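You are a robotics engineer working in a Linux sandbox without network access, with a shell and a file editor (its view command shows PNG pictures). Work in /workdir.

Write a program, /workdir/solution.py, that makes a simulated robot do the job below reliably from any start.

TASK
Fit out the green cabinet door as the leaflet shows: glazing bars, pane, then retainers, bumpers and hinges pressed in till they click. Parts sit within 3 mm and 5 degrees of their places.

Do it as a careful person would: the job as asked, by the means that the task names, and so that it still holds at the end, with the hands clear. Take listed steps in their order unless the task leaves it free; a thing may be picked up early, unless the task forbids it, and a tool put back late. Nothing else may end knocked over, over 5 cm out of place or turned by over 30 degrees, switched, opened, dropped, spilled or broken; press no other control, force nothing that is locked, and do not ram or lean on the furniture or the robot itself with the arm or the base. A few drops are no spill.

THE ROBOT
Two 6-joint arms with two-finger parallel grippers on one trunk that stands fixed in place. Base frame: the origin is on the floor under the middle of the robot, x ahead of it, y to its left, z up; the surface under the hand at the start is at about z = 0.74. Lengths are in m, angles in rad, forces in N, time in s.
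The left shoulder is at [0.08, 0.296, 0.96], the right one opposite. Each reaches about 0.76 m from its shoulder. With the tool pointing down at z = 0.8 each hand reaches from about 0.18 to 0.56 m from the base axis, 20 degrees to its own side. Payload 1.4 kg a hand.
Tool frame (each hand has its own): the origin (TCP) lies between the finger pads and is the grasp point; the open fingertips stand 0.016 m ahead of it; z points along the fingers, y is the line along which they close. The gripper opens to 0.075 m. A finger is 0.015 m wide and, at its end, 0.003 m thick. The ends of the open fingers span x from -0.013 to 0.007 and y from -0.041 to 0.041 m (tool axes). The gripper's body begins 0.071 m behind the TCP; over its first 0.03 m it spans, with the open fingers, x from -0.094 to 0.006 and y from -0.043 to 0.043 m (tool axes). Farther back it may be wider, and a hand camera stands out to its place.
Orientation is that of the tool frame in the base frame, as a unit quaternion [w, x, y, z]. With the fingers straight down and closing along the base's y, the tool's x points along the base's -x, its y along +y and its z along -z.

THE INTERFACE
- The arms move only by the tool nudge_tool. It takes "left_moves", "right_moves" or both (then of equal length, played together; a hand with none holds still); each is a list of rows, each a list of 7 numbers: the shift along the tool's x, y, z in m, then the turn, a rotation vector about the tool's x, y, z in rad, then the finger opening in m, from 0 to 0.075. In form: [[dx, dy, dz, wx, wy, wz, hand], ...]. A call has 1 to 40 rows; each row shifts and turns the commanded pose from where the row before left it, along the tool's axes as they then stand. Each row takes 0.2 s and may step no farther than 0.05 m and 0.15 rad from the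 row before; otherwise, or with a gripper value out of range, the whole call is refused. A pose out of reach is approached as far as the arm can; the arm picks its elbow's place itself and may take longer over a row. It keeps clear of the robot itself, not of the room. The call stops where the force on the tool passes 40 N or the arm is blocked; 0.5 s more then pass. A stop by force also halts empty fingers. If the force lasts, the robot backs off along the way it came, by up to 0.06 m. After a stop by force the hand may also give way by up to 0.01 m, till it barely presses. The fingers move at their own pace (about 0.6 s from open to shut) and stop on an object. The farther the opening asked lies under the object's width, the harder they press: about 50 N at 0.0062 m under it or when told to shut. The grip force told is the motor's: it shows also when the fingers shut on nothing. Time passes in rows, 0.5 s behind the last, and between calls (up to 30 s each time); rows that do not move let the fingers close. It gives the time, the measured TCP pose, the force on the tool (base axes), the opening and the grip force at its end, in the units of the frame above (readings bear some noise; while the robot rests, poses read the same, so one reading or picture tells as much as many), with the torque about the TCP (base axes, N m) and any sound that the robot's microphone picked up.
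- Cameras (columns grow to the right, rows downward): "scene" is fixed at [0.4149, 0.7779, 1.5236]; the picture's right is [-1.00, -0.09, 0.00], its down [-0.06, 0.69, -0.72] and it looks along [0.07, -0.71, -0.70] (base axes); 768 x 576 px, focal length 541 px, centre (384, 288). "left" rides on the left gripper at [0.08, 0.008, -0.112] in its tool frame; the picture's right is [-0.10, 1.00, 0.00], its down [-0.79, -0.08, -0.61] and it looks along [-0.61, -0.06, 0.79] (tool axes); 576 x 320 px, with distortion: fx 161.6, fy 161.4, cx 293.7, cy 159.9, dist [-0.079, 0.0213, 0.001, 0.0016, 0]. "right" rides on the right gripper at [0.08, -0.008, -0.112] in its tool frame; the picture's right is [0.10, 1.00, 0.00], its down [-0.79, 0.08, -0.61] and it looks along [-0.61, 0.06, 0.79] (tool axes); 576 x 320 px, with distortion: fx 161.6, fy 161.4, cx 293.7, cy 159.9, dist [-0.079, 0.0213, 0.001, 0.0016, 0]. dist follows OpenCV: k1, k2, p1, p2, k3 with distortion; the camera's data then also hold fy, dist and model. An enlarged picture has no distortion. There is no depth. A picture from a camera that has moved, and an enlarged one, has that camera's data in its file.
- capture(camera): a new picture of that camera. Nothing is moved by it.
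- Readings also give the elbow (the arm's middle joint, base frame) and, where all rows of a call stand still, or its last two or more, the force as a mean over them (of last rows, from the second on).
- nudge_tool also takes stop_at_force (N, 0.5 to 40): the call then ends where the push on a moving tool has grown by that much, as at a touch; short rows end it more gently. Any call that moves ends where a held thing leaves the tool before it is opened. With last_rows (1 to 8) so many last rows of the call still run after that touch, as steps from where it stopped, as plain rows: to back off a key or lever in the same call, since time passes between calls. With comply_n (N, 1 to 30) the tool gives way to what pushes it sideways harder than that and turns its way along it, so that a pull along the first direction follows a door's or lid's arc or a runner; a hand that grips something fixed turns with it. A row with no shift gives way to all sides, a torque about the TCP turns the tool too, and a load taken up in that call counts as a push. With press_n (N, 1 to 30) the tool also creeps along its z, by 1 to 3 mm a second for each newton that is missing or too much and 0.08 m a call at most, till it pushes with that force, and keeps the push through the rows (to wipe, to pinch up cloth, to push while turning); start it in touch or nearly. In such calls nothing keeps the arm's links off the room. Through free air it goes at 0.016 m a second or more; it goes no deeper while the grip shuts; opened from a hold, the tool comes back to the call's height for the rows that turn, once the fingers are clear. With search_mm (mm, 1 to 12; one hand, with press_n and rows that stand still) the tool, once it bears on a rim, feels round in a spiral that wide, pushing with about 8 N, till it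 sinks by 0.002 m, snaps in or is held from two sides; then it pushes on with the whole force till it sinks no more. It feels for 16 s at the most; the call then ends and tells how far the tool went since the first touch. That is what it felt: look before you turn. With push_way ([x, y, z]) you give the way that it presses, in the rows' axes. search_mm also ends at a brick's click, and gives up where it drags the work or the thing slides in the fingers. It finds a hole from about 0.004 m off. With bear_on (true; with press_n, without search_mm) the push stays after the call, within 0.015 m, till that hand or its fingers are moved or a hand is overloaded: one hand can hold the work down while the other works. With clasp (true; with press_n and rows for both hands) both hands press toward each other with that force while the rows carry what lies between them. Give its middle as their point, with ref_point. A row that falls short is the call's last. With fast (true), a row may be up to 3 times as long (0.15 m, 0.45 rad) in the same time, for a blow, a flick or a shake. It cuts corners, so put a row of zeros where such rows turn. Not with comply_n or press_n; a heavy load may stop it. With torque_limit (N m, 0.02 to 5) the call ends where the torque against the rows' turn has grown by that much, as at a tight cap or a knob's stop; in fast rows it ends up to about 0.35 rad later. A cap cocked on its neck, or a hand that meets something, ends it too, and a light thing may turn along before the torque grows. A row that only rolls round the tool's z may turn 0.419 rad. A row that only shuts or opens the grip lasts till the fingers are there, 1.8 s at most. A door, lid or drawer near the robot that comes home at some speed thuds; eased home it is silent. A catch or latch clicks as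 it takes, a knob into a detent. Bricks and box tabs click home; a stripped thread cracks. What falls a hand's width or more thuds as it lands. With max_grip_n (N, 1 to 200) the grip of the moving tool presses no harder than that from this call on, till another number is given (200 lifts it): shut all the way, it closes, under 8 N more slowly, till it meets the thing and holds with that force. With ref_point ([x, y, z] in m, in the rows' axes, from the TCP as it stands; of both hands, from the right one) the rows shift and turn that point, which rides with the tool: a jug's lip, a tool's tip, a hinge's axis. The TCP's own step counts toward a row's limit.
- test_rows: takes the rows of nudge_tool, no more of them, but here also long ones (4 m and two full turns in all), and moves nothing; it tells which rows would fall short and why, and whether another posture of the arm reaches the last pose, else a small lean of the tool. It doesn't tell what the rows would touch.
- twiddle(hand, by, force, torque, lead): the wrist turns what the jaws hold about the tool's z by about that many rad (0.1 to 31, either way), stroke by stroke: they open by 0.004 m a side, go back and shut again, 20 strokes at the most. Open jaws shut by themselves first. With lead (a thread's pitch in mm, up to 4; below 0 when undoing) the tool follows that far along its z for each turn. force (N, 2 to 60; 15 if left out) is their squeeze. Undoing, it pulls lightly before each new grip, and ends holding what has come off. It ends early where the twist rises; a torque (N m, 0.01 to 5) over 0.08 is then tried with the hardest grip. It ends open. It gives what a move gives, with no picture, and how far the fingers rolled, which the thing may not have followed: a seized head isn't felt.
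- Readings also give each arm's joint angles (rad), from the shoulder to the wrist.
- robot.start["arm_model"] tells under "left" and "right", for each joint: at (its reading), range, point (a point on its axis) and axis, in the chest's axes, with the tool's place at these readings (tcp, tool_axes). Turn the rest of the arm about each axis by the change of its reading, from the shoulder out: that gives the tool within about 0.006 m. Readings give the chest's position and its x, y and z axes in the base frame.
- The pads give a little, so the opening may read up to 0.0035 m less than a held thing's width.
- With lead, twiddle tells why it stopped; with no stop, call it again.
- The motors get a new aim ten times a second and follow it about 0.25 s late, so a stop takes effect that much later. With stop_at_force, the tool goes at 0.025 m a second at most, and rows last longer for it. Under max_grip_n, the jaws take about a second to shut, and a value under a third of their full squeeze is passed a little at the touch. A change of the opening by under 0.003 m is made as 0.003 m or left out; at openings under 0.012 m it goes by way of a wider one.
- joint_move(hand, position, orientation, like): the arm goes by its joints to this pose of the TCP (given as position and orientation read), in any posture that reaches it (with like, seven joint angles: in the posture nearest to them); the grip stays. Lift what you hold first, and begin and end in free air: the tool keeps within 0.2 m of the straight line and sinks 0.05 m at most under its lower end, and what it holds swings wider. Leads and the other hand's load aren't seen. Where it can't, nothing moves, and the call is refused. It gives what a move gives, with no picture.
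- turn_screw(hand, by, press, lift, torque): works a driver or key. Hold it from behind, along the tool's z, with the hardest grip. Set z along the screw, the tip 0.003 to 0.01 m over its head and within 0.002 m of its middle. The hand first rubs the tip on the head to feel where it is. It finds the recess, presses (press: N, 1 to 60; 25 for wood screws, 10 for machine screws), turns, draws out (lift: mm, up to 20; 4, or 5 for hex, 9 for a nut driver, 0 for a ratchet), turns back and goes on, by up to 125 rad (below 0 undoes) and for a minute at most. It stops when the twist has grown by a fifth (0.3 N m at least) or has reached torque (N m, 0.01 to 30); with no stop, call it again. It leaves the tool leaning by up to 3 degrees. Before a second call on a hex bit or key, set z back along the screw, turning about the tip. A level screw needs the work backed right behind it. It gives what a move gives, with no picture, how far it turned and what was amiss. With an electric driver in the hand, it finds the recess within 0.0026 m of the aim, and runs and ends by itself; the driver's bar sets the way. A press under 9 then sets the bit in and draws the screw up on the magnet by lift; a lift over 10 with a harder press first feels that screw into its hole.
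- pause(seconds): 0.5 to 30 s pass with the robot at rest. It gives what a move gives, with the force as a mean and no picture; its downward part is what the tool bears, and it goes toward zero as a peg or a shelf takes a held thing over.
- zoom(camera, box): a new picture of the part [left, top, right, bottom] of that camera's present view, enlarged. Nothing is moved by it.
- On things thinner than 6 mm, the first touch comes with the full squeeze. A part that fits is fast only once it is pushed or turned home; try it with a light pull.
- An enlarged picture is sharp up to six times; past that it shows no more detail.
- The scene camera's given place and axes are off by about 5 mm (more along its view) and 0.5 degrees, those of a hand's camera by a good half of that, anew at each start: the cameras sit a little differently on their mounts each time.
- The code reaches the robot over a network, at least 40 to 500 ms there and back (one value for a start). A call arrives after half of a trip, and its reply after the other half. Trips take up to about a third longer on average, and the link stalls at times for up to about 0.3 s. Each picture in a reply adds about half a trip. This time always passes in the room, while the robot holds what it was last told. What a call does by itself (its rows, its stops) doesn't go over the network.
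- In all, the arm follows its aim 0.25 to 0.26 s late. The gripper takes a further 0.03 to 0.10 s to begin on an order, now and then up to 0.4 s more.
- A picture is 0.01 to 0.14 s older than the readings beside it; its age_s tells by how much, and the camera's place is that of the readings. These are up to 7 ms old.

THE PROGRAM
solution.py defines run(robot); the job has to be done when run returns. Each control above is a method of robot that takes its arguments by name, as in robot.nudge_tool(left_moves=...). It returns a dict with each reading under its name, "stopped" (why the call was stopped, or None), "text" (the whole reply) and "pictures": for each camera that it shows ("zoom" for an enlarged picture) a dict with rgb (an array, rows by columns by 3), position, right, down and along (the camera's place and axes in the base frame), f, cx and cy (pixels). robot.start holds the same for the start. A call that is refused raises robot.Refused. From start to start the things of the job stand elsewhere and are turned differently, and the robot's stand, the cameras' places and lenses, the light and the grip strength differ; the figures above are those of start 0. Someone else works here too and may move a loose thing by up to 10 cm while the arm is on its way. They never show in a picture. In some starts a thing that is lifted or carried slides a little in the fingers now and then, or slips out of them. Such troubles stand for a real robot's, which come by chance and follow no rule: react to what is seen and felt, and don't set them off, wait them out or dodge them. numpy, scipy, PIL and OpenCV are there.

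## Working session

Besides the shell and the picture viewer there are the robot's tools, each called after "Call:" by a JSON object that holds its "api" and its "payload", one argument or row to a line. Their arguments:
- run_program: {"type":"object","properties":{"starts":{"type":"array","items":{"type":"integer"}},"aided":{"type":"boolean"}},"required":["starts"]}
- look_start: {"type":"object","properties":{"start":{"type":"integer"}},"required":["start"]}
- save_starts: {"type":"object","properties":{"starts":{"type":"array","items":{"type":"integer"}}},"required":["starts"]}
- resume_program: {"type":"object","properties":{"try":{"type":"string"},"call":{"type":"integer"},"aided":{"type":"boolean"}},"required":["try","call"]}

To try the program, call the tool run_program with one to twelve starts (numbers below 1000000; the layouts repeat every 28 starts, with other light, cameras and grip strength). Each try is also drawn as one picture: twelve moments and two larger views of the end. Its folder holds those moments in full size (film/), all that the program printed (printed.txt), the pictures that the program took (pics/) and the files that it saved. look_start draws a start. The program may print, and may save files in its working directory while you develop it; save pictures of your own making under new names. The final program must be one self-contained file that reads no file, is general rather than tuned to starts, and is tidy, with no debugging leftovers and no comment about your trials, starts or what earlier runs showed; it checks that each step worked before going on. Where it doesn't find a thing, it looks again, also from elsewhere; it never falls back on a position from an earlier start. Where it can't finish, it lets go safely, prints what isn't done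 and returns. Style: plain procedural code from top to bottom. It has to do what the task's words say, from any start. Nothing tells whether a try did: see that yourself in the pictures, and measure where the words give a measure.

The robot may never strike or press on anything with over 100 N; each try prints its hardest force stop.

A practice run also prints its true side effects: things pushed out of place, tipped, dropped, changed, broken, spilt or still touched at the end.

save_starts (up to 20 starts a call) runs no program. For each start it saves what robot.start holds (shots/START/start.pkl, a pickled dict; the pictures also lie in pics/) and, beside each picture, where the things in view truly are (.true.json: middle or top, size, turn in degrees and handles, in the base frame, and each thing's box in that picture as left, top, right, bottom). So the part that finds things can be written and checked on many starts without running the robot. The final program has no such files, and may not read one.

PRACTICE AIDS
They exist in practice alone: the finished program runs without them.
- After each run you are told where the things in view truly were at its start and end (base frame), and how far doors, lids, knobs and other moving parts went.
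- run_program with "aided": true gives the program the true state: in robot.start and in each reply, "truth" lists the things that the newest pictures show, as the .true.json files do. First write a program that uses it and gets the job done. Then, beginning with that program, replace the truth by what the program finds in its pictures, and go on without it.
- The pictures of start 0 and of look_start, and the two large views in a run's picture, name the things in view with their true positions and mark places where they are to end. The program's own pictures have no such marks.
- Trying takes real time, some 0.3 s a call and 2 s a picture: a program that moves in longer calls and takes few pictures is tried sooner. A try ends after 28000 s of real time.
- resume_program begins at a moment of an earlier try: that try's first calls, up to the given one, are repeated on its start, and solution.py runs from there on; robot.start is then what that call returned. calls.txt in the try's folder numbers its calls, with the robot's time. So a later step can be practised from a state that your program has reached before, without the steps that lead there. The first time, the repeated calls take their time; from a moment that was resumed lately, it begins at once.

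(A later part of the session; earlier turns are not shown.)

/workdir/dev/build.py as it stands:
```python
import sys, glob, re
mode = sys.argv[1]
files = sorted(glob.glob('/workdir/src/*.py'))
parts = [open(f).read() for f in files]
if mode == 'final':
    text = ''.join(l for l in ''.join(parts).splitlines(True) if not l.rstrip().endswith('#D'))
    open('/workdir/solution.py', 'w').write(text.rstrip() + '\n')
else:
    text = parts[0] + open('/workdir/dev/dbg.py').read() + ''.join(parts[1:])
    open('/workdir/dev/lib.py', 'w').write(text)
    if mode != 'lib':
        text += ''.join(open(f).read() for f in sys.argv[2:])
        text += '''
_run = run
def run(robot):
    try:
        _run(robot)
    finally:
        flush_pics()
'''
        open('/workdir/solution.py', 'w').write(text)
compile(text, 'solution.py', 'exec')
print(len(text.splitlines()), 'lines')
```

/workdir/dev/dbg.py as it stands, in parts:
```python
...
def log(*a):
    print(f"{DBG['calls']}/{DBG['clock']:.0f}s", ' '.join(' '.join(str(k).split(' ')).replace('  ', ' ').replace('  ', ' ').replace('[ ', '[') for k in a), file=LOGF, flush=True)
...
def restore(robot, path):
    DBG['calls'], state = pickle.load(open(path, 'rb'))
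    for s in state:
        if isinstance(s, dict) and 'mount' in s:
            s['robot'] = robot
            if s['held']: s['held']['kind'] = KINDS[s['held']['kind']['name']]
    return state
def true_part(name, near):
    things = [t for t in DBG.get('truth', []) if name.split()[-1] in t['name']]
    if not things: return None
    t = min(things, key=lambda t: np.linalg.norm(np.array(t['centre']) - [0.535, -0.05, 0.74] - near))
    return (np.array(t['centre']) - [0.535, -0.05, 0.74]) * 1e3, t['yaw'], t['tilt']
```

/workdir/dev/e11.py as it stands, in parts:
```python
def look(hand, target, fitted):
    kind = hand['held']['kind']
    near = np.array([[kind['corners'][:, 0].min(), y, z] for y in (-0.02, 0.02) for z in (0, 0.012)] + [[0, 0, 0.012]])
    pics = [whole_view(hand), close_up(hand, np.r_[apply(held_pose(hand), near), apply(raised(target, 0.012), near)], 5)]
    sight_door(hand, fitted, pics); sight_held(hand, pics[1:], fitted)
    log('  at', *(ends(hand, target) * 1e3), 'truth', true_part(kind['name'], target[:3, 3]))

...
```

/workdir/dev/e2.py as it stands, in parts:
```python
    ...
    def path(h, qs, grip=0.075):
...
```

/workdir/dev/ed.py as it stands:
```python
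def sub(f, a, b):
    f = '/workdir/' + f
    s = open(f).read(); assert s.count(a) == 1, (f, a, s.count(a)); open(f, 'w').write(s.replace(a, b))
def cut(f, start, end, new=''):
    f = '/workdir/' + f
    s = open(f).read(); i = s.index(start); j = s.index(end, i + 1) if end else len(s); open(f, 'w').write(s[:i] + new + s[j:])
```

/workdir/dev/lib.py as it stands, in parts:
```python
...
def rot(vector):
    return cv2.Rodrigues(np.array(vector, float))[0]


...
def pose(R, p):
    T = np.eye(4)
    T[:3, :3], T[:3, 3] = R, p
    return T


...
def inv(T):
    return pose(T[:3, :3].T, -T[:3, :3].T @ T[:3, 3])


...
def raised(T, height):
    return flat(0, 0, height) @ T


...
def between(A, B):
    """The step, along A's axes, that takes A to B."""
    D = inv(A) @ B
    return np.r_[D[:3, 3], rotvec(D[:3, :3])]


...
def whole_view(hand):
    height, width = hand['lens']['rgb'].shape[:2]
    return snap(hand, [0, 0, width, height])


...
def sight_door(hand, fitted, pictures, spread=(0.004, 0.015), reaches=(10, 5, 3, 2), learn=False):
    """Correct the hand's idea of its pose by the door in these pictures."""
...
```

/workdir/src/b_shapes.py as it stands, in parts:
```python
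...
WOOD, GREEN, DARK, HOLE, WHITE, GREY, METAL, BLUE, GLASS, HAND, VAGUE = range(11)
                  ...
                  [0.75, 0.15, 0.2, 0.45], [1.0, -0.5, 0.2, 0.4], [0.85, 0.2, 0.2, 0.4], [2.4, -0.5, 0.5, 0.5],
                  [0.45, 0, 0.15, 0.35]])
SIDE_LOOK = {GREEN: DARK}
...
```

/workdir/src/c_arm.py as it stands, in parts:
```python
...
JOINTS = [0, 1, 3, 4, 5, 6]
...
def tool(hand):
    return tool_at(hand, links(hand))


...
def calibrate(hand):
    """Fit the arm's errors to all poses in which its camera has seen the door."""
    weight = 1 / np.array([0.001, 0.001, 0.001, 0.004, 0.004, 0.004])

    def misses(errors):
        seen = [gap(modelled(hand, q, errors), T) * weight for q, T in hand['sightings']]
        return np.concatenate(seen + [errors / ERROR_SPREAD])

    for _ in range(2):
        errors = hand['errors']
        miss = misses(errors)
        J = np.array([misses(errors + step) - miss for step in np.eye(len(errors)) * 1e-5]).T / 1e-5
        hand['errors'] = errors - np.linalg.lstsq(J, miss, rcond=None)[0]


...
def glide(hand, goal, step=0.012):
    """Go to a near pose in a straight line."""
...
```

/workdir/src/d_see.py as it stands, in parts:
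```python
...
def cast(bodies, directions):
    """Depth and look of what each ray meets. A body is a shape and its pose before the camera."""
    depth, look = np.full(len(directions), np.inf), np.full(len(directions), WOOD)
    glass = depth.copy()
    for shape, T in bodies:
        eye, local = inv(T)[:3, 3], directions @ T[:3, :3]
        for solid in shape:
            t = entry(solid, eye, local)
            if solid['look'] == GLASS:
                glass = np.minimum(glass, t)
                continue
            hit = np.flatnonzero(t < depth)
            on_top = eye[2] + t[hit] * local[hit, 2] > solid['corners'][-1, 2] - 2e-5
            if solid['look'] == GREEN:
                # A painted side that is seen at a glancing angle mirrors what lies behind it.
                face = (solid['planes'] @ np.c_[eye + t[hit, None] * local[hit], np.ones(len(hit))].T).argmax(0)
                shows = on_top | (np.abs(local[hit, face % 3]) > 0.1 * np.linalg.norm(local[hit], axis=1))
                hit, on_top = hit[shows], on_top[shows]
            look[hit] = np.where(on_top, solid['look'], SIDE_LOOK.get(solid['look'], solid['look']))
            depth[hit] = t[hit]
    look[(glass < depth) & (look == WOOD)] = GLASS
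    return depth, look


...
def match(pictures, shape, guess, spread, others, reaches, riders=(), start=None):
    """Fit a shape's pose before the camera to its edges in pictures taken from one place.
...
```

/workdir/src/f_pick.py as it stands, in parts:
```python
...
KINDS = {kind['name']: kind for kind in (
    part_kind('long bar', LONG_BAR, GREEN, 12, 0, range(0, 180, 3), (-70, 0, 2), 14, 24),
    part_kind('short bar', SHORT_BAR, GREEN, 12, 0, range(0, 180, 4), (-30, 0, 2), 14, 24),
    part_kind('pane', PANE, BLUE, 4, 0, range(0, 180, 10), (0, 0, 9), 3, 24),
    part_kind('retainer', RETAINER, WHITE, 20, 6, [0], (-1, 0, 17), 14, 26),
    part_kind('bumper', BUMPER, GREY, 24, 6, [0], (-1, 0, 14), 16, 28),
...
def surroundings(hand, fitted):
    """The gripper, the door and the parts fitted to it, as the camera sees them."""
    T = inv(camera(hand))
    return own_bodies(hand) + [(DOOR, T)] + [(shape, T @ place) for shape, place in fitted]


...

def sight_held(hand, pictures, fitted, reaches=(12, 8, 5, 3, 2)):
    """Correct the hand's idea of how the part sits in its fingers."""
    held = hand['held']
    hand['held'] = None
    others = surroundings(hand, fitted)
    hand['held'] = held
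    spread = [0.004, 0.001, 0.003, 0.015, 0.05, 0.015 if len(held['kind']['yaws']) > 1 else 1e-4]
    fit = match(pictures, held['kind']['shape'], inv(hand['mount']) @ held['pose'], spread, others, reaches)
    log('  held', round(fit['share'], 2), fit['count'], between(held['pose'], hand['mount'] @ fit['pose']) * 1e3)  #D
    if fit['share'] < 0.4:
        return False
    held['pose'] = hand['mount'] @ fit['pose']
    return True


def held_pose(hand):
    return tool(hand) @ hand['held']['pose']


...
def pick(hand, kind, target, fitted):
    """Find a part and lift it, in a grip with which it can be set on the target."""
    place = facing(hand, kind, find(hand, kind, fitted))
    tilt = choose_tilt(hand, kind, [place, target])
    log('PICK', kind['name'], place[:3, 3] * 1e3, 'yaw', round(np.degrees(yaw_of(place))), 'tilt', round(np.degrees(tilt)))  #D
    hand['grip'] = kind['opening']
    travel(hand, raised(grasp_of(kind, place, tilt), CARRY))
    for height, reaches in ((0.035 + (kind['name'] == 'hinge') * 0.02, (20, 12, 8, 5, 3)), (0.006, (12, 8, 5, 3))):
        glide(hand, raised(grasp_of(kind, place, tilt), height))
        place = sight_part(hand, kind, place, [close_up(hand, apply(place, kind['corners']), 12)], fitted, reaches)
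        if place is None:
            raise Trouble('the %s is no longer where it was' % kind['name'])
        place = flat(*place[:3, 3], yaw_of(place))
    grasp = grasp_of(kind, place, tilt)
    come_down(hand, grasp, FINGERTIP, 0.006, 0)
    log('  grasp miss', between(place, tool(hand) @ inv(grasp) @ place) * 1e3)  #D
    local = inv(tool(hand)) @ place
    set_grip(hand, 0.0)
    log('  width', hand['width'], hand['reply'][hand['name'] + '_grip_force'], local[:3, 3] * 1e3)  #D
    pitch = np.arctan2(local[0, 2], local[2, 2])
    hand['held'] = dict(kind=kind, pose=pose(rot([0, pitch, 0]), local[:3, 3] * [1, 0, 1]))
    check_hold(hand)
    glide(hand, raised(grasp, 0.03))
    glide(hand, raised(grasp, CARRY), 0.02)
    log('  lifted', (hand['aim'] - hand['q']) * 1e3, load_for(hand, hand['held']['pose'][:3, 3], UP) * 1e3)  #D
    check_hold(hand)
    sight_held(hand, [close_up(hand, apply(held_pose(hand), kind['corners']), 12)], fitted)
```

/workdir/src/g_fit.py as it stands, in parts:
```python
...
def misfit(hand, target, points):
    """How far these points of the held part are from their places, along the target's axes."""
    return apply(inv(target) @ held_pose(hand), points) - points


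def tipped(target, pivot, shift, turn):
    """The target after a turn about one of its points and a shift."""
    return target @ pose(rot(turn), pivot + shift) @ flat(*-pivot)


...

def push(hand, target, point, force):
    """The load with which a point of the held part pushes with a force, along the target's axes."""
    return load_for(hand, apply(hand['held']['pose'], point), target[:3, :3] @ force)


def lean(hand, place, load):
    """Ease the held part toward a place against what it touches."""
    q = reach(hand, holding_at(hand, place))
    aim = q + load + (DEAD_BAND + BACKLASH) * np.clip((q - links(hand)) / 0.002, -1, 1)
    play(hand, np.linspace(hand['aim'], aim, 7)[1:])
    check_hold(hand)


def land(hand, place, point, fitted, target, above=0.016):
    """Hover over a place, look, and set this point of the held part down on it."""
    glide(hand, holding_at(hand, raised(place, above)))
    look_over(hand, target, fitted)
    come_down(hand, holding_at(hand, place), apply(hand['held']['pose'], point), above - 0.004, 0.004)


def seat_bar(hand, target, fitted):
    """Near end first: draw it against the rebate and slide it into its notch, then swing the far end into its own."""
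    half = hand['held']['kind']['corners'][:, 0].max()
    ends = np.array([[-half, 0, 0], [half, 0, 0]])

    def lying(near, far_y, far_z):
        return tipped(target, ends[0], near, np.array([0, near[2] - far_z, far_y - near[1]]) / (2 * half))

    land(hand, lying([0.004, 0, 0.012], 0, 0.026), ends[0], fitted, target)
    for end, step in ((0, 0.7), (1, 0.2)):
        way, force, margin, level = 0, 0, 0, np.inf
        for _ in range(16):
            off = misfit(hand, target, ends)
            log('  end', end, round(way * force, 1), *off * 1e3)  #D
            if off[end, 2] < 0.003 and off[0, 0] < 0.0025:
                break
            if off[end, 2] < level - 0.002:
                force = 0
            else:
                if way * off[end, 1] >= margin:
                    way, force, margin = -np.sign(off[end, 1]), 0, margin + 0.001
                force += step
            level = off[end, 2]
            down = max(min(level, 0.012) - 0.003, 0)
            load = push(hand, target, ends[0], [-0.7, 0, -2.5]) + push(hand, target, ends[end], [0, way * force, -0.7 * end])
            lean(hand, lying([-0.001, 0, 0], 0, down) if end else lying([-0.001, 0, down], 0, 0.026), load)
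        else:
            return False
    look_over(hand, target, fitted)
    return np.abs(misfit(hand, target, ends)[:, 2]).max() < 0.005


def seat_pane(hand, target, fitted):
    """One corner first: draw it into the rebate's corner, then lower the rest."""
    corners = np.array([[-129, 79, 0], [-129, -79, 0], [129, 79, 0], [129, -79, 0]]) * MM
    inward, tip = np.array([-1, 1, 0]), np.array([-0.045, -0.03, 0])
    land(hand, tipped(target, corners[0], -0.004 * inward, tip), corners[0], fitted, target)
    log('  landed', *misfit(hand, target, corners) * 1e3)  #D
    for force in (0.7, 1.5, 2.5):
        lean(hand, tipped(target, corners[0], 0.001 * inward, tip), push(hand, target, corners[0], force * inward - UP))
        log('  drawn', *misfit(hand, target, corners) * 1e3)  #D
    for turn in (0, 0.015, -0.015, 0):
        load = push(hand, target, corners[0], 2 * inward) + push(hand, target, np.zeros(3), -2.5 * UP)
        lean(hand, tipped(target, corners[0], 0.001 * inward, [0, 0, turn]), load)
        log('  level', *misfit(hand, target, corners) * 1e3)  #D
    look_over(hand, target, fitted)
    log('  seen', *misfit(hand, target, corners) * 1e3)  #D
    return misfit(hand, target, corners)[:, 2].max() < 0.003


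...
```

View /tmp/m.png

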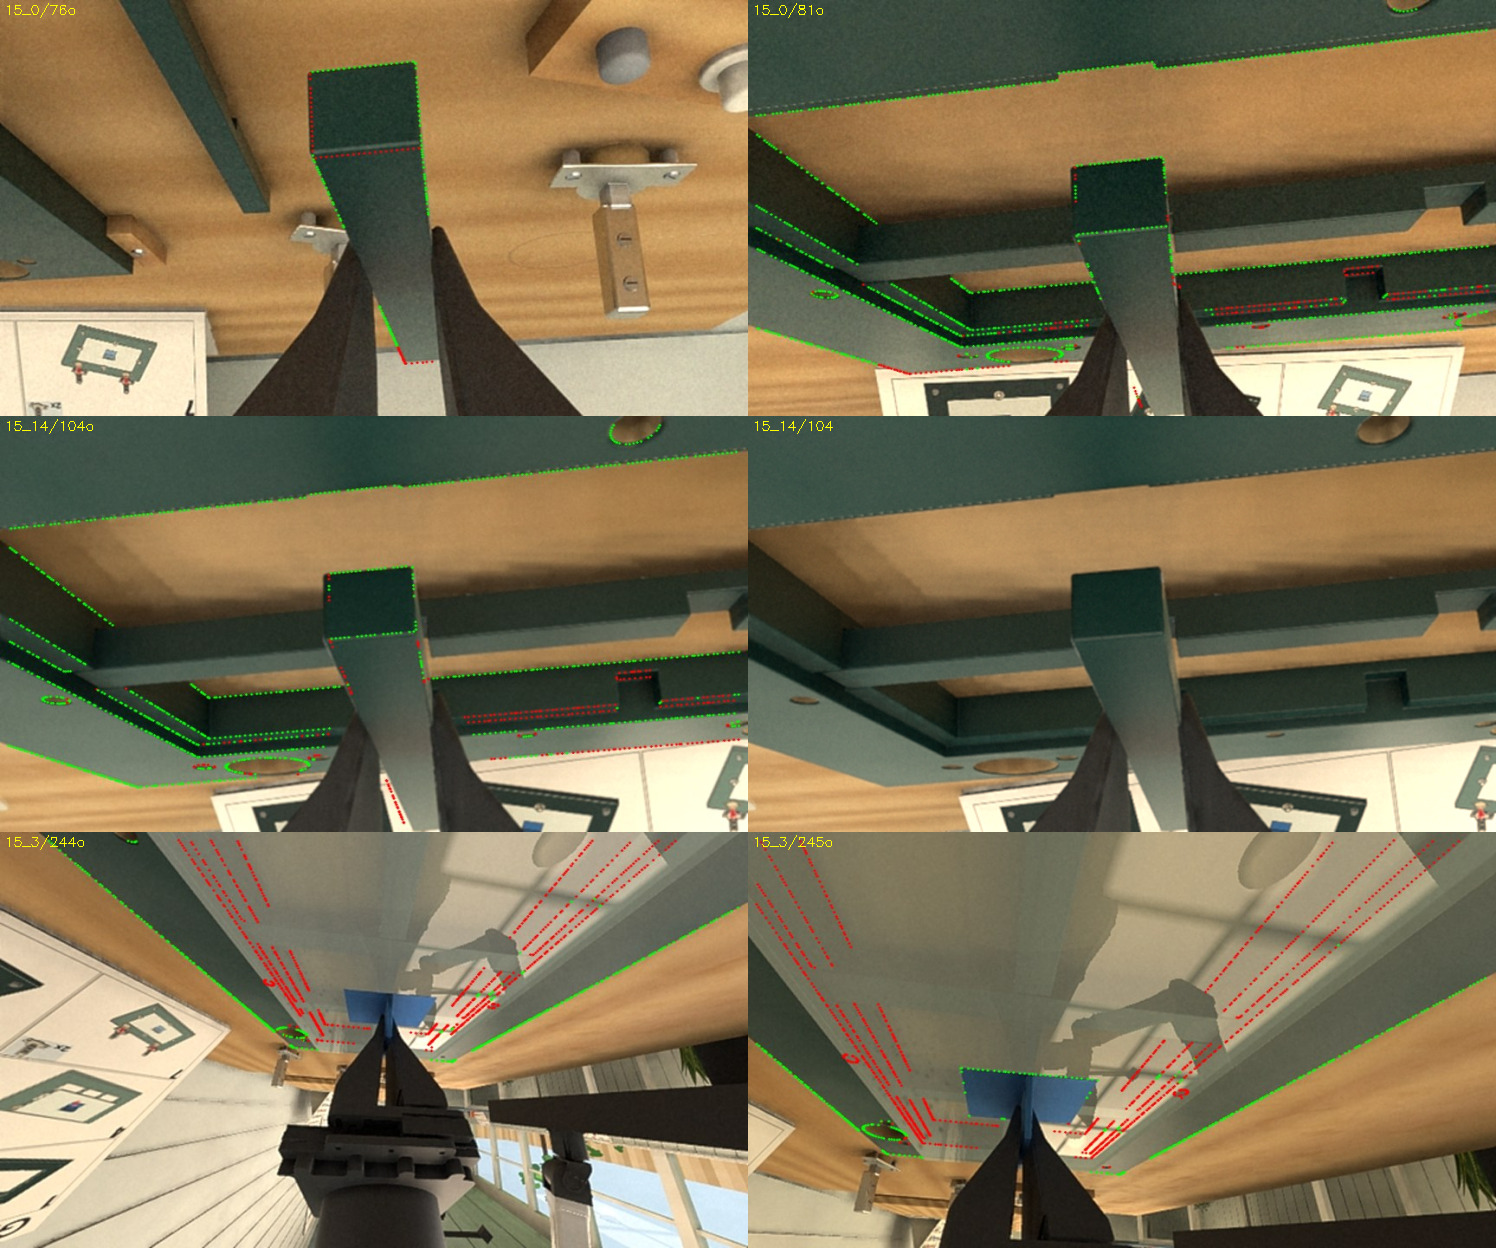

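```bash
cd /workdir; sed -n '/carried2/,/DONE/p' runs/015_start3/log.txt | grep -v door | cut -c1-110 | awk '!/end/||NR%3==0'; sed -n '/carried0/,/AGAIN/p' runs/015_start14/log.txt | cut -c1-130
```

```text
114/203s CHECKPOINT carried2 114
117/206s  held 0.69 77 [-1.4 0.1 0.1 2.7 -2.7 1.1]
117/206s  at [0.7 1. 32.8 5.7 -86. -3. ] truth (array([1., 42., 43.]), -90.0, 5)
121/216s  end 1 0 [2.1 0. 1.9] [0.4 0.9 25.6]
124/222s  end 1 0.2 [-3. 0.3 2.1] [-3. 0.4 5.7]
127/228s  end 1 0.8 [-2.5 0.5 2.4] [-2.5 0.4 5.3]
130/235s  end 1 1.4 [-2.1 0.8 2.2] [-2.1 0.9 5. ]
133/241s  end 1 -0.4 [-2.2 -0.2 3. ] [-2.2 -0.3 5.1]
136/248s  end 1 -1.0 [-2.6 -0.5 2.9] [-2.6 -0.8 4.7]
137/250s AGAIN
140/251s  held 0.72 79 [0.3 -0.2 -0.1 1.6 -37.8 -1.4]
140/251s  at [2.3 1. 30.9 6.3 -117.4 -2.9] truth (array([2., 43., 43.]), -90.0, 8)
144/262s  end 0 0.7 [2.5 -1.4 11. ] [1.3 -0.9 30.5]
147/268s  end 0 2.8 [3.1 1.1 8.6] [1.7 1.6 29.6]
150/275s  end 0 -2.1 [-1.1 -8.1 9.2] [-2.8 -9.2 32.4]
153/281s  end 0 2.1 [-2.2 -3.1 6.3] [-3.5 -4.1 26.4]
156/287s  end 0 0.0 [-1.1 -0.8 5.4] [-2.8 -1.7 28.8]
158/291s AGAIN
161/293s  held 0.72 71 [-0.7 0.6 0.4 0.9 74.8 5.8]
161/293s  at [2. -0.5 35.1 3.1 -7.6 1.2] truth (array([3., 41., 44.]), -90.0, 1)
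166/305s  end 0 0 [6.3 -2.6 7. ] [5. -0.5 27.5]
169/311s  end 0 0 [6.1 -1.3 1.1] [3.3 0.8 30.7]
172/318s  end 0 2.1 [4.1 0.8 0. ] [1.5 2.3 28.5]
175/324s  end 0 -1.4 [4.4 -0.7 0.9] [1.8 0.8 29.7]
178/330s  end 0 0.7 [3.7 -1.2 0.7] [1.2 -0.4 29.2]
181/336s AGAIN
184/338s  held 0.64 72 [-0. -0.2 0.1 1.1 -22.3 -2.2]
184/338s  at [1.8 -0.8 32.3 6.7 -100.9 -2.6] truth (array([2., 41., 42.]), -90.0, 6)
188/348s  end 0 0 [2.4 1.4 11.7] [1.7 2.1 26.3]
191/354s  end 0 -1.4 [1.4 -0.5 11.7] [0.4 -0.5 29.7]
193/358s  end 1 0 [-1. -0.1 1.9] [-2.3 0. 22.4]
197/362s  held 1.0 74 [-0.7 -0.3 -0.8 0.8 12.3 -4.6]
197/362s  at [-2.7 -0.3 0.6 9.8 0.1 -7.4] truth (array([-1., 41., 11.]), -90.0, 0)
201/368s  part 0.89 152 [1.4 40.4 7.5] [1.4 -0.6 2.5 -0.1 0.2 -1.6]
201/368s DONE short bar (array([-1., 42., 11.]), -90.0, 0)
37/66s CHECKPOINT carried0 37
40/68s  door 0.91 2499 [-0.3 0.4 -0.5 1.7 0.3 -2.7]
40/68s  held 0.86 142 [-1.2 -0.1 0.6 2.3 -1. -2.1]
40/68s  at [1.1 -2.7 30.5 0.4 -44.1 -6.6] truth (array([-2., 0., 42.]), -90.0, 2)
45/79s  end 0 0 [3.1 2.6 10.1] [2.9 2.7 21.7]
46/81s  end 0 0 [2. 3.1 10.7] [1.3 2.2 30.2]
47/83s  end 0 -0.7 [0.2 0.3 9.5] [-0.6 -0.3 29.7]
48/85s  end 0 -1.4 [0.2 0.2 9.3] [-0.6 -0.3 29.4]
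49/87s  end 0 -2.1 [0. -0.3 8.9] [-0.8 -0.8 28.8]
50/89s  end 0 -2.8 [0.3 -0.8 9.1] [-0.5 -0.8 29.6]
51/91s  end 0 -3.5 [0.3 -0.8 9.2] [-0.5 -0.8 29.6]
52/93s  end 0 -4.2 [-0.2 -2. 8.6] [-1. -1.9 28.2]
53/95s  end 0 0.7 [0.4 0.8 9.3] [-0.4 0.3 30.3]
54/98s  end 0 1.4 [-0.1 1.7 9.5] [-0.9 1.7 29.6]
55/100s  end 0 2.1 [-0.2 1.5 9.3] [-1. 1.5 29.4]
56/102s  end 0 2.8 [0.6 7.6 9.6] [-0.3 5.1 30.9]
57/104s  end 0 -0.7 [0.6 5.7 9.5] [-0.2 5.4 30.7]
58/106s  end 0 -1.4 [0.4 4.7 9. ] [-0.5 4.5 30.1]
59/108s  end 0 -2.1 [0. 3.9 8.5] [-0.8 3.6 29.4]
60/110s  end 0 -2.8 [-0. -0.2 8.2] [-0.9 -0.3 29.8]
61/112s AGAIN
```

```bash
cd /workdir; python3 - <<'E'
import sys; sys.path.insert(0,'dev')
from ed import *
f='src/d_see.py'
sub(f,'''    glass = depth.copy()
''','')
sub(f,'''            if solid['look'] == GLASS:
                glass = np.minimum(glass, t)
                continue
''','')
sub(f,'''    look[(glass < depth) & (look == WOOD)] = GLASS
''','')
sub('src/b_shapes.py','[0.45, 0, 0.15, 0.35]','[0.6, -0.1, 0.25, 0.4]')
cut('src/f_pick.py','def sight_held','def held_pose','''def sight_held(hand, pictures, fitted):
    """Correct the hand's idea of how the part sits in its fingers. A large change needs strong evidence."""
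    held = hand['held']
    hand['held'] = None
    others = surroundings(hand, fitted)
    hand['held'] = held
    shape, guess = held['kind']['shape'], inv(hand['mount']) @ held['grasped']
    yaw = 0.008 if len(held['kind']['yaws']) > 1 else 1e-4
    fit = match(pictures, shape, guess, [0.001, 0.0007, 0.0005, 0.008, 0.004, yaw], others, (8, 5, 3, 2))
    slid = match(pictures, shape, guess, [0.006, 0.001, 0.006, 0.015, 0.1, yaw], others, (24, 16, 10, 6, 3, 2))
    log('  held', round(fit['share'], 2), fit['count'], between(guess, fit['pose']) * 1e3, 'slid', round(slid['share'], 2), slid['count'], between(guess, slid['pose']) * 1e3)  #D
    if slid['share'] > max(fit['share'] + 0.25, 0.6) and slid['count'] > fit['count']:
        log('SLID')  #D
        held['pose'] = held['grasped'] = hand['mount'] @ slid['pose']
    elif fit['share'] > 0.4:
        held['pose'] = hand['mount'] @ fit['pose']


''')
sub('src/f_pick.py','''    hand['held'] = dict(kind=kind, pose=pose(rot([0, pitch, 0]), local[:3, 3] * [1, 0, 1]))
''','''    local = pose(rot([0, pitch, 0]), local[:3, 3] * [1, 0, 1])
    hand['held'] = dict(kind=kind, pose=local, grasped=local)
''')
f='src/g_fit.py'
sub(f,'''            off = misfit(hand, target, ends)
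            log('  end', end, round(way * force, 1), *off * 1e3)  #D
''','''            read = misfit(hand, target, ends)  #D
            sight_door(hand, fitted, [whole_view(hand)], (0.002, 0.008), (5, 3, 2))
            off = misfit(hand, target, ends)
            log('  end', end, round(way * force, 1), *off * 1e3, 'read', *(read - off) * 1e3, true_part('bar', target[:3, 3]))  #D
''')
sub(f,'down = max(min(level, 0.012) - 0.003, 0)','down = max(level - 0.004, 0)')
sub('dev/dbg.py',"if s['held']: s['held']['kind'] = KINDS[s['held']['kind']['name']]","if s['held']: s['held']['kind'] = KINDS[s['held']['kind']['name']]; s['held'].setdefault('grasped', s['held']['pose'])")
sub('dev/dbg.py',"return (np.array(t['centre']) - [0.535, -0.05, 0.74]) * 1e3, t['yaw'], t['tilt']","return '%.0f %.0f %.0f y%.0f t%.0f' % (*(np.array(t['centre']) - [0.535, -0.05, 0.74]) * 1e3, t['yaw'], t['tilt'])")
E
cat >> dev/dbg.py <<'E'
def find_checkpoint(robot, run):
    import glob
    best = None
    for f in glob.glob(f'/workdir/runs/{run:03d}_start*/ck_*.pkl'):
        for s in pickle.load(open(f, 'rb'))[1]:
            if isinstance(s, dict) and 'mount' in s:
                d = np.abs(np.array(robot.start[s['name'] + '_joint angles'])[JOINTS] - s['q']).max()
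                if best is None or d < best[0]: best = (d, f)
                break
    log('restore', best)
    return restore(robot, best[1])
E
cat > dev/e13.py <<'E'
def run(robot):
    hand, target, fitted = find_checkpoint(robot, 15)
    try:
        for k in range(3):
            log('RESULT', seat_bar(hand, target, fitted))
            glide(hand, raised(tool(hand), 0.02), 0.005)
    except Exception:
        import traceback; log('CRASH', traceback.format_exc()[-600:])
E
python3 dev/build.py dev dev/e13.py
```

```text
1155 lines
```

Call:
{"api": "resume_program", "payload": {
  "try": "015_start14",
  "call": 37,
  "aided": true
}}

```text
start 14: the program ran to its end; ended at 225 s after 119 calls; force stops 0; side effects: long bar is still touched; picture: runs/016_start14/film.png
truly, at the start (base frame, m): long glazing bar middle [0.471, 0.196, 0.746], turned 2.0 degrees; short glazing bar middle [0.554, 0.238, 0.746], turned -93.0 degrees; short glazing bar middle [0.476, 0.288, 0.746], turned -96.0 degrees; clear pane middle [0.645, -0.394, 0.757], turned -29.0 degrees; glass retainer middle [0.458, 0.429, 0.758], turned -106.0 degrees; glass retainer middle [0.508, 0.415, 0.758], turned -106.0 degrees; glass retainer middle [0.558, 0.401, 0.758], turned -106.0 degrees; glass retainer middle [0.445, 0.383, 0.758], turned -106.0 degrees; stem bumper middle [0.495, 0.369, 0.757], turned -106.0 degrees; stem bumper middle [0.545, 0.355, 0.757], turned -106.0 degrees; cup hinge middle [0.691, 0.283, 0.78], turned -93.0 degrees; cup hinge middle [0.647, 0.398, 0.78], turned -71.0 degrees; fittings block middle [0.501, 0.392, 0.748], turned -106.0 degrees; green door frame middle [0.535, -0.05, 0.751], turned -90.0 degrees
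truly, at the end (base frame, m): long glazing bar middle [0.534, -0.049, 0.765], turned -90.0 degrees; short glazing bar middle [0.554, 0.238, 0.746], turned -93.0 degrees; short glazing bar middle [0.476, 0.288, 0.746], turned -96.0 degrees; clear pane middle [0.645, -0.394, 0.757], turned -29.0 degrees; glass retainer middle [0.458, 0.429, 0.758], turned -106.0 degrees; glass retainer middle [0.508, 0.415, 0.758], turned -106.0 degrees; glass retainer middle [0.558, 0.401, 0.758], turned -106.0 degrees; glass retainer middle [0.445, 0.383, 0.758], turned -106.0 degrees; stem bumper middle [0.495, 0.369, 0.757], turned -106.0 degrees; stem bumper middle [0.545, 0.355, 0.757], turned -106.0 degrees; cup hinge middle [0.691, 0.283, 0.78], turned -93.0 degrees; cup hinge middle [0.647, 0.398, 0.78], turned -71.0 degrees; green door frame middle [0.534, -0.049, 0.751], turned -90.0 degrees; leaflet middle [0.834, -0.018, 0.873], turned -75.0 degrees; fittings block middle [0.501, 0.392, 0.748], turned -106.0 degrees
```

```bash
cd /workdir; d=$(ls -d runs/* | tail -1); echo $d; grep -v "door" $d/log.txt | cut -c1-160
```

```text
runs/016_start14
0/0s restore (np.float64(0.000622757671629337), '/workdir/runs/015_start14/ck_carried0.pkl')
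40/68s  held 0.86 137 [-0.8 -0. 0.2 1.1 -1.1 -1.5] slid 0.86 140 [-1.1 0. 0.6 2. -1.8 -1.4]
40/68s  at [1.4 -3.3 28.9 -3. -44.3 -4.8] truth -3 0 40 y-90 t2
46/79s  end 0 0 [2.7 1.5 10.8] [2.4 1.9 22.3] read [0.4 -0.2 -0.6] [0.4 -0.1 -0.6] 2 -1 28 y-90 t2
48/81s  end 0 0 [2.6 1.5 10.7] [1.8 0.3 30.7] read [-0.7 0.3 0.5] [-0.6 0.3 0.1] 1 -1 32 y-90 t4
50/84s  end 0 -0.7 [1.1 0.7 10.7] [0.3 -0.1 30.8] read [-0.1 -0.7 -1.1] [-0.1 -0.8 -1.3] 1 1 32 y-90 t4
52/87s  end 0 -1.4 [0.9 0.6 10.7] [0.2 -0.2 30.4] read [0.3 -0.6 -0.2] [0.3 -0.4 -0.1] 1 1 32 y-90 t4
54/89s  end 0 -2.1 [1. 0.5 10.6] [0.2 0.7 31.2] read [0.2 0.2 0.6] [0.2 -0.1 0.8] 1 1 32 y-90 t4
56/92s  end 0 -2.8 [1.3 -0.8 5.2] [0.5 -2. 25.5] read [-1.1 -2.6 -0.3] [-1.1 -1.4 -1.1] -1 1 26 y-90 t4
58/95s  end 0 -0.0 [1.5 -0.8 -1.5] [0.3 -2.2 23.1] read [0.5 2.6 1.1] [0.4 2.5 1.9] -1 1 22 y-90 t5
59/95s  end 1 0 [1.5 -0.9 -1.5] [0.3 -2.1 23. ] read [0. 0. -0.] [0. -0. 0.1] -1 1 22 y-90 t5
61/98s  end 1 0 [1.1 -0.8 -1.5] [0.5 -1.8 15.5] read [-2.1 0.7 -0.6] [-2.1 1.2 -1.2] -1 1 18 y-90 t3
63/101s  end 1 0 [1. -0.9 -1.1] [0.6 -1.9 13.3] read [0.1 -0.2 -0.2] [0.1 -0.3 -0.7] -1 1 17 y-90 t3
65/104s  end 1 0 [1. -0.9 -0.8] [0.7 -1.8 12.9] read [0.7 -0.2 -0.1] [0.7 -0.6 -0.2] -1 1 17 y-90 t3
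67/106s  end 1 0.2 [0.9 -0.9 -1. ] [0.5 -1.6 11.9] read [0.1 0.5 0.4] [0.1 0.4 0.6] -1 1 17 y-90 t3
69/109s  end 1 0.4 [0.9 -0.8 -1. ] [0.6 -1.6 11.9] read [-0.1 0.3 0.4] [-0. 0.3 0.3] -1 1 17 y-90 t3
71/112s  end 1 0.6 [0.9 -0.8 -0.9] [0.6 -1.5 11.8] read [-0.1 0. 0.3] [-0.1 0. 0.3] -1 1 17 y-90 t3
73/114s  end 1 0.8 [0.7 -0.6 -1. ] [0.6 -0. 7.2] read [-1.9 0.9 0.2] [-1.9 2.3 1.5] 0 1 15 y-90 t2
75/117s  end 1 0.0 [0.4 -0.7 -1. ] [0.4 -1.1 2.5] read [0.1 -1. -1.4] [0.2 -1.2 -2.3] -1 1 12 y-90 t1
77/117s  held 0.99 126 [-0. -0.2 0.2 0.7 0.2 -2.5] slid 0.99 133 [-0.8 -0. 0.5 0.9 -1.5 -1.5]
77/117s  at [1.5 -0.8 0.6 -3.3 -11.8 -2. ] truth -1 1 12 y-90 t1
77/117s RESULT True
81/122s  held 0.87 138 [-0.9 -0.1 0.3 0.9 -1.4 -2. ] slid 0.86 134 [-1.2 -0.1 0.6 1.7 -2.3 -2.2]
81/122s  at [-0.5 0.3 26.9 -14.2 -45.8 10. ] truth 0 2 38 y-89 t3
87/133s  end 0 0 [2.7 0.8 11. ] [2.4 1.1 22.6] read [0.2 -0.1 -1.6] [0.1 0.1 -1. ] 1 -1 28 y-90 t2
89/136s  end 0 0 [2.6 0.9 10.9] [1.9 -0.2 30. ] read [-0.5 -0.2 -0.1] [-0.4 0.1 -0.6] 0 0 32 y-90 t4
91/139s  end 0 -0.7 [1.9 1.1 10.8] [1.1 0. 30.8] read [0. -0.5 -0.1] [0. -0.6 -0.2] 1 1 32 y-90 t4
93/141s  end 0 -1.4 [1.2 0.6 10.8] [0.4 -0.5 31.4] read [0. -0.6 -1.1] [0.1 -0.3 -1.4] 0 1 32 y-90 t4
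95/144s  end 0 -2.1 [1. 0.3 10.7] [0.2 0.2 31.1] read [0.2 -0.1 -0.1] [0.2 -0.2 0.2] 0 1 32 y-90 t4
97/147s  end 0 -2.8 [0.8 0.3 10.7] [0. 0.2 30.9] read [-0. -0.3 0.3] [-0. -0.2 0.2] 0 2 32 y-90 t4
99/149s  end 0 -3.5 [1.3 -0.9 2.6] [0.4 -2.2 23.8] read [-0.8 -2. -0.1] [-0.8 -1.8 -0.9] -1 1 24 y-90 t4
100/149s  end 1 0 [1.3 -0.9 2.6] [0.4 -2.1 23.8] read [0. -0. 0.] [0. -0. 0.] -1 1 24 y-90 t4
102/153s  end 1 0 [1.2 -0.8 -1.5] [0.4 -2.2 18.2] read [-0.3 2.9 0. ] [-0.3 3.2 0.3] -2 1 19 y-90 t4
104/155s  end 1 0 [0.9 -0.9 -1.5] [0.5 -2. 13.2] read [-1.1 0.7 0.5] [-1.1 0.8 0.7] -1 1 17 y-90 t3
106/158s  end 1 0 [0.9 -1. 0.1] [0.6 -1.9 12.9] read [1.1 -0.5 -0.2] [1.1 -1.2 -1.1] -1 1 18 y-90 t2
108/161s  end 1 0.2 [1.1 -0.9 -1.1] [0.8 -1.4 12.1] read [0.4 0.5 1. ] [0.4 0.6 1.3] -1 1 17 y-90 t3
110/164s  end 1 0.4 [1.1 -0.8 -1. ] [0.8 -1.4 12. ] read [0. 0.1 0.1] [-0. 0.1 0.4] -1 1 17 y-90 t3
112/166s  end 1 0.6 [1.1 -0.9 -1. ] [0.8 -1.4 11.9] read [-0. -0. 0.4] [-0. -0.1 0.1] -1 1 17 y-90 t3
114/169s  end 1 0.8 [0.5 -0.3 -0.9] [0.4 -0.4 4.7] read [-1.8 0.8 -0. ] [-1.8 1.7 0.6] 0 1 14 y-90 t1
116/172s  end 1 0.0 [0.2 -0.4 -1. ] [0.2 -1.1 -0.5] read [0.9 -0.9 -0.9] [0.9 -1.2 -0.9] -1 1 11 y-90 t0
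118/172s  held 0.95 124 [0.1 -0.2 0.1 0.3 -0.2 -2.8] slid 0.97 129 [-0.3 -0.1 0.4 0.9 -3.5 -1.9]
118/172s  at [1.5 -0.5 -0.9 3.6 -0.5 -2.3] truth -1 1 11 y-90 t0
118/172s RESULT True
122/177s  held 0.86 143 [-0.9 -0.1 0.3 1. -1.8 -2.2] slid 0.85 141 [-1.1 0. 0.7 2.1 -3.5 -1.7]
122/177s  at [-0.1 -3.4 27. -12.2 -40.8 3.8] truth -4 2 39 y-90 t2
128/188s  end 0 0 [4.1 2.7 10.8] [3.8 3.7 23.9] read [-0.2 -0.5 -1.6] [-0.2 -0.1 -1.4] 3 -2 29 y-90 t3
130/191s  end 0 0 [4. 2.7 10.8] [3.2 0.5 31.2] read [-0.1 0.1 0. ] [-0. 0.4 -0.3] 1 -1 32 y-90 t4
132/194s  end 0 -0.7 [1.8 0.5 10.8] [1. -0.7 31.7] read [-0.2 -1. -1.2] [-0.1 -1.2 -1.7] 0 1 33 y-90 t4
134/196s  end 0 -1.4 [1.6 0.4 10.8] [0.8 -0.5 30.7] read [-0. 0.1 0.5] [-0. 0.2 0.5] 0 1 32 y-90 t4
136/199s  end 0 -2.1 [1.2 -0.9 1.4] [0.4 -1.8 21.6] read [-0.1 -0.5 0.3] [-0.1 -0.7 0.4] -1 1 23 y-90 t4
137/199s  end 1 0 [1.2 -0.8 1.3] [0.4 -1.8 21.6] read [-0. -0.1 0. ] [-0. 0. 0.] -1 1 23 y-90 t4
139/202s  end 1 0 [1. -0.9 -1.5] [0.4 -2.3 16. ] read [-1.3 1.5 0.2] [-1.3 1.9 -0. ] -2 1 18 y-90 t3
141/205s  end 1 0 [0.9 -0.8 -0.9] [0.5 -2.6 13.1] read [0.2 -0.2 -0.5] [0.2 -0.2 -0.8] -2 1 17 y-90 t3
143/208s  end 1 0 [0.9 -0.9 -0.7] [0.6 -2.5 12.7] read [0.6 -0.3 0.1] [0.7 -0.4 -0.2] -2 1 17 y-90 t3
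145/210s  end 1 0.2 [1. -0.9 -1.2] [0.6 -2.4 12.3] read [0.1 0.6 1. ] [0.1 0.5 1.1] -2 1 17 y-90 t3
147/213s  end 1 0.4 [1. -0.8 -0.1] [0.7 -2.2 12.1] read [-0.1 -0.5 -1. ] [-0.1 -0.6 -1.1] -2 1 17 y-90 t3
149/216s  end 1 0.6 [0.6 -0.6 -0.9] [0.5 -1.2 7.7] read [-1.9 1.4 1. ] [-1.9 2.4 1.6] -1 1 15 y-90 t2
151/218s  end 1 0.0 [0.4 -0.8 -0.9] [0.4 -0.5 3.5] read [-0.4 -0.2 -0.9] [-0.4 -0.5 -0.8] -1 1 13 y-90 t1
153/221s  end 1 0.0 [0.2 -0.7 -1. ] [0.2 -1.2 -0.6] read [0. 0.1 -0. ] [0. 0.6 0.1] -1 1 11 y-90 t0
155/221s  held 0.98 125 [0.2 -0.1 0.1 -0.2 -0.6 -2.3] slid 0.97 126 [0.3 -0.1 0.2 0.6 -2.9 -1.9]
155/221s  at [1.6 -0.7 -1.1 1.2 0.3 -1. ] truth -1 1 11 y-90 t0
155/221s RESULT True
```

```bash
cd /workdir; python3 - <<'E'
import sys; sys.path.insert(0,'dev')
from ed import *
f='src/g_fit.py'
cut(f,'def seat_bar','def seat_pane','''def seat_bar(hand, target, fitted):
    """Near end first: draw it against the rebate and slide it into its notch, then swing the far end into its own."""
    half = hand['held']['kind']['corners'][:, 0].max()
    ends = np.array([[-half, 0, 0], [half, 0, 0]])

    def lying(near, far_height):
        return tipped(target, ends[0], near, np.array([0, near[2] - far_height, 0]) / (2 * half))

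    land(hand, lying([0.004, 0, 0.012], 0.026), ends[0], fitted, target)
    off = watch(hand, target, ends, fitted)
    for end, weight in ((0, 2.2), (1, 0.1 / half)):
        way, grade, margin, level = 0, 0, 0, np.inf
        for step in range(18):
            log('  end', end, round(way * grade, 1), *off * 1e3, true_part('bar', target[:3, 3]))  #D
            if off[end, 2] < 0.003 and off[0, 0] < 0.004:
                break
            if off[end, 2] < level - 0.002:
                grade = 0
            elif way * off[end, 1] >= margin:
                way, grade, margin = -np.sign(off[end, 1]), 0.75, margin + 0.001
            else:
                grade = max(grade + 0.25, 0.75)
            level = off[end, 2]
            down = max(level - 0.005, 0)
            draw = 1.5 if end and grade and level < 0.015 and step % 2 else -0.7
            load = push(hand, target, ends[0], [draw, 0, -2.2]) + push(hand, target, ends[end], weight * np.array([0, way * grade, -end]))
            lean(hand, lying([0, 0, 0], down) if end else lying([-0.001, 0, down], 0.026), load)
            off = watch(hand, target, ends, fitted)
        else:
            return False
    return off[:, 2].max() < 0.004


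''')
sub(f,'''def push(hand''','''def watch(hand, target, points, fitted):
    """The misfit of these points by a new picture."""
    sight_door(hand, fitted, [whole_view(hand)], (0.002, 0.008), (5, 3, 2))
    return misfit(hand, target, points)


def push(hand''')
sub('dev/e13.py','range(3)','range(2)')
E
python3 dev/build.py dev dev/e13.py
```

```text
1160 lines
```

Call:
{"api": "resume_program", "payload": {
  "try": "015_start3",
  "call": 114,
  "aided": true
}}

```text
start 3: the program ran to its end; ended at 310 s after 74 calls; force stops 0; side effects: short bar1 is still touched; picture: runs/017_start3/film.png
truly, at the start (base frame, m): long glazing bar middle [0.521, 0.196, 0.746], turned -2.0 degrees; short glazing bar middle [0.516, 0.152, 0.746], turned -90.0 degrees; short glazing bar middle [0.457, 0.291, 0.746], turned -85.0 degrees; clear pane middle [0.436, -0.38, 0.757], turned -5.0 degrees; glass retainer middle [0.39, 0.399, 0.758], turned -92.0 degrees; glass retainer middle [0.442, 0.398, 0.758], turned -92.0 degrees; glass retainer middle [0.494, 0.396, 0.758], turned -92.0 degrees; glass retainer middle [0.388, 0.352, 0.758], turned -92.0 degrees; stem bumper middle [0.44, 0.35, 0.757], turned -92.0 degrees; stem bumper middle [0.492, 0.348, 0.757], turned -92.0 degrees; cup hinge middle [0.711, 0.226, 0.78], turned -79.0 degrees; cup hinge middle [0.61, 0.361, 0.78], turned -91.0 degrees; green door frame middle [0.535, -0.05, 0.751], turned -90.0 degrees; fittings block middle [0.441, 0.374, 0.748], turned -92.0 degrees
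truly, at the end (base frame, m): long glazing bar middle [0.535, -0.05, 0.751], turned -90.0 degrees; short glazing bar middle [0.534, -0.091, 0.751], turned -90.0 degrees; short glazing bar middle [0.534, -0.008, 0.767], turned -90.0 degrees; clear pane middle [0.436, -0.38, 0.757], turned -5.0 degrees; glass retainer middle [0.39, 0.399, 0.758], turned -92.0 degrees; glass retainer middle [0.442, 0.398, 0.758], turned -92.0 degrees; glass retainer middle [0.494, 0.396, 0.758], turned -92.0 degrees; glass retainer middle [0.388, 0.352, 0.758], turned -92.0 degrees; stem bumper middle [0.44, 0.35, 0.757], turned -92.0 degrees; stem bumper middle [0.492, 0.348, 0.757], turned -92.0 degrees; cup hinge middle [0.711, 0.226, 0.78], turned -79.0 degrees; cup hinge middle [0.61, 0.361, 0.78], turned -91.0 degrees; green door frame middle [0.534, -0.05, 0.751], turned -90.0 degrees; leaflet middle [0.875, -0.08, 0.873], turned -84.0 degrees; fittings block middle [0.441, 0.374, 0.748], turned -92.0 degrees
```

```bash
cd /workdir; d=$(ls -d runs/* | tail -1); echo $d; grep -v "door" $d/log.txt | cut -c1-160; grep door $d/log.txt | head -8
```

```text
runs/017_start3
0/0s restore (np.float64(0.0007667404634655872), '/workdir/runs/015_start3/ck_carried2.pkl')
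117/206s  held 0.7 71 [-0.2 0. 0.2 -0.6 0.9 1.7] slid 0.79 77 [-0.4 -0.1 8.8 -1.7 -112.6 0.4]
117/206s  at [3.2 0.1 35.2 6.7 -81.5 0.2] truth 0 1 11 y-90 t0
119/211s  end 0 0 [1.9 0.3 13. ] [1.4 -0.2 25.1] 1 42 29 y-90 t5
121/214s  end 0 0 [0.8 0.1 10.4] [-0.2 0.3 28.7] 1 42 30 y-90 t6
123/216s  end 0 0 [0.7 0.1 5.6] [-0.6 0.7 26.3] -1 42 26 y-90 t6
125/219s  end 0 0 [1.2 -0. -0.6] [-0.9 -0.7 25.1] -1 42 22 y-90 t8
125/219s  end 1 0 [1.2 -0. -0.6] [-0.9 -0.7 25.1] -1 42 22 y-90 t8
127/222s  end 1 0 [0.7 -0.1 -0.7] [-0.4 0.9 18.2] -1 42 18 y-90 t5
129/225s  end 1 0 [0.2 0.2 0.3] [-0.4 0.3 14. ] -1 42 17 y-90 t5
131/227s  end 1 0 [-0.1 0.2 1.6] [-0.4 0.2 11.6] -1 42 17 y-90 t5
133/230s  end 1 0 [-0.2 0. 2.3] [-0.4 0.3 10.3] -1 42 17 y-90 t5
135/233s  end 1 -0.8 [-0.3 0. 3. ] [-0.4 0. 9.2] -1 42 17 y-90 t5
137/236s  end 1 -1.0 [0.4 -0.4 2.6] [0.3 -1.2 6.1] 0 41 15 y-90 t3
139/238s  end 1 -0.0 [0.2 -0.4 2.6] [0.2 -0.2 2.5] 0 42 14 y-90 t2
139/238s RESULT True
143/243s  held 0.8 94 [-0.9 -0.2 -0.1 -0.7 -0.7 -2.1] slid 0.93 100 [0.3 0.  7.9 -1.3 -124.6 2.2]
143/243s  at [-1.3 0.8 26.8 13.6 -71.8 -12.2] truth -1 43 38 y-90 t6
149/254s  end 0 0 [6. -0.5 9.7] [5.3 0.5 24.5] 6 42 28 y-89 t7
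151/256s  end 0 0 [1.9 0.2 2. ] [0.3 -0.1 24.3] 1 42 24 y-90 t10
151/256s  end 1 0 [1.9 0.2 2. ] [0.3 -0.1 24.3] 1 42 24 y-90 t10
153/259s  end 1 0 [-0. -0.2 2.8] [-1.2 0.4 21.8] -1 42 24 y-89 t9
155/262s  end 1 0 [-0.1 0.3 3.7] [-1. -0.1 20.7] -1 42 23 y-90 t8
157/265s  end 1 0.8 [0.1 -0.2 4.2] [-0.7 0.5 20.1] 0 42 23 y-89 t7
159/268s  end 1 1.0 [0.3 0. 4.2] [-0.5 0.5 20. ] 0 42 23 y-89 t7
161/270s  end 1 1.2 [0.4 0.2 4.2] [-0.4 0.6 20. ] 0 43 23 y-90 t7
163/273s  end 1 1.5 [0.5 0.2 4.2] [-0.3 0.9 20. ] 0 43 23 y-89 t7
165/276s  end 1 1.8 [0.6 0.2 4.2] [-0.2 1. 20. ] 0 43 23 y-89 t7
167/279s  end 1 2.0 [0.7 0.3 4.3] [-0.1 1. 20. ] 0 43 23 y-89 t7
169/282s  end 1 -0.8 [0.7 0.3 4.3] [-0. 0. 19.9] 0 42 23 y-90 t7
171/284s  end 1 -1.0 [0.8 0.1 4.4] [0. -0.6 19.9] 0 42 23 y-90 t7
173/287s  end 1 -1.2 [-0.2 -0.8 -0.2] [-0.8 -2.1 13.7] -1 41 17 y-90 t5
175/290s  end 1 -0.0 [-0.6 -0.8 1.7] [-0.8 -2. 10.4] -1 41 17 y-90 t5
177/293s  end 1 -0.0 [-0.8 -0.7 2.7] [-0.9 -1.9 8.5] -1 41 17 y-90 t5
179/296s  end 1 -0.8 [-0.8 -0.6 3.8] [-0.8 -1.9 6.7] 0 41 17 y-90 t5
181/299s  end 1 -1.0 [-0.7 -0.6 3.9] [-0.8 -2.1 6.3] 0 41 17 y-90 t5
183/301s  end 1 0.8 [-0.6 -0.7 4. ] [-0.6 -2. 6. ] 0 41 17 y-90 t5
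185/304s  end 1 1.0 [-0.6 -0.8 4.2] [-0.6 -1.9 5.6] 0 41 17 y-90 t5
187/307s RESULT False
117/206s  door 0.92 1914 [0.5 0.1 -1. 0.4 0.2 -2.1]
119/211s  door 0.93 934 [-0.6 -1. 0.3 1.3 -1. -1.2]
121/214s  door 0.93 932 [-0.5 1. -1.8 1.5 1.4 3.2]
123/216s  door 0.94 941 [1.7 -0.3 1.1 -2.6 -2.6 1.8]
125/219s  door 0.93 900 [0.1 0. -0.3 2.2 0.6 -2.2]
127/222s  door 0.94 921 [1.5 0.7 1.7 -1.9 -4.2 5.2]
129/225s  door 0.94 954 [-0.2 -0.1 0.3 2.1 -1.7 0.1]
131/227s  door 0.93 953 [-0.2 0. 0. -0.2 -0.2 -0.8]
```

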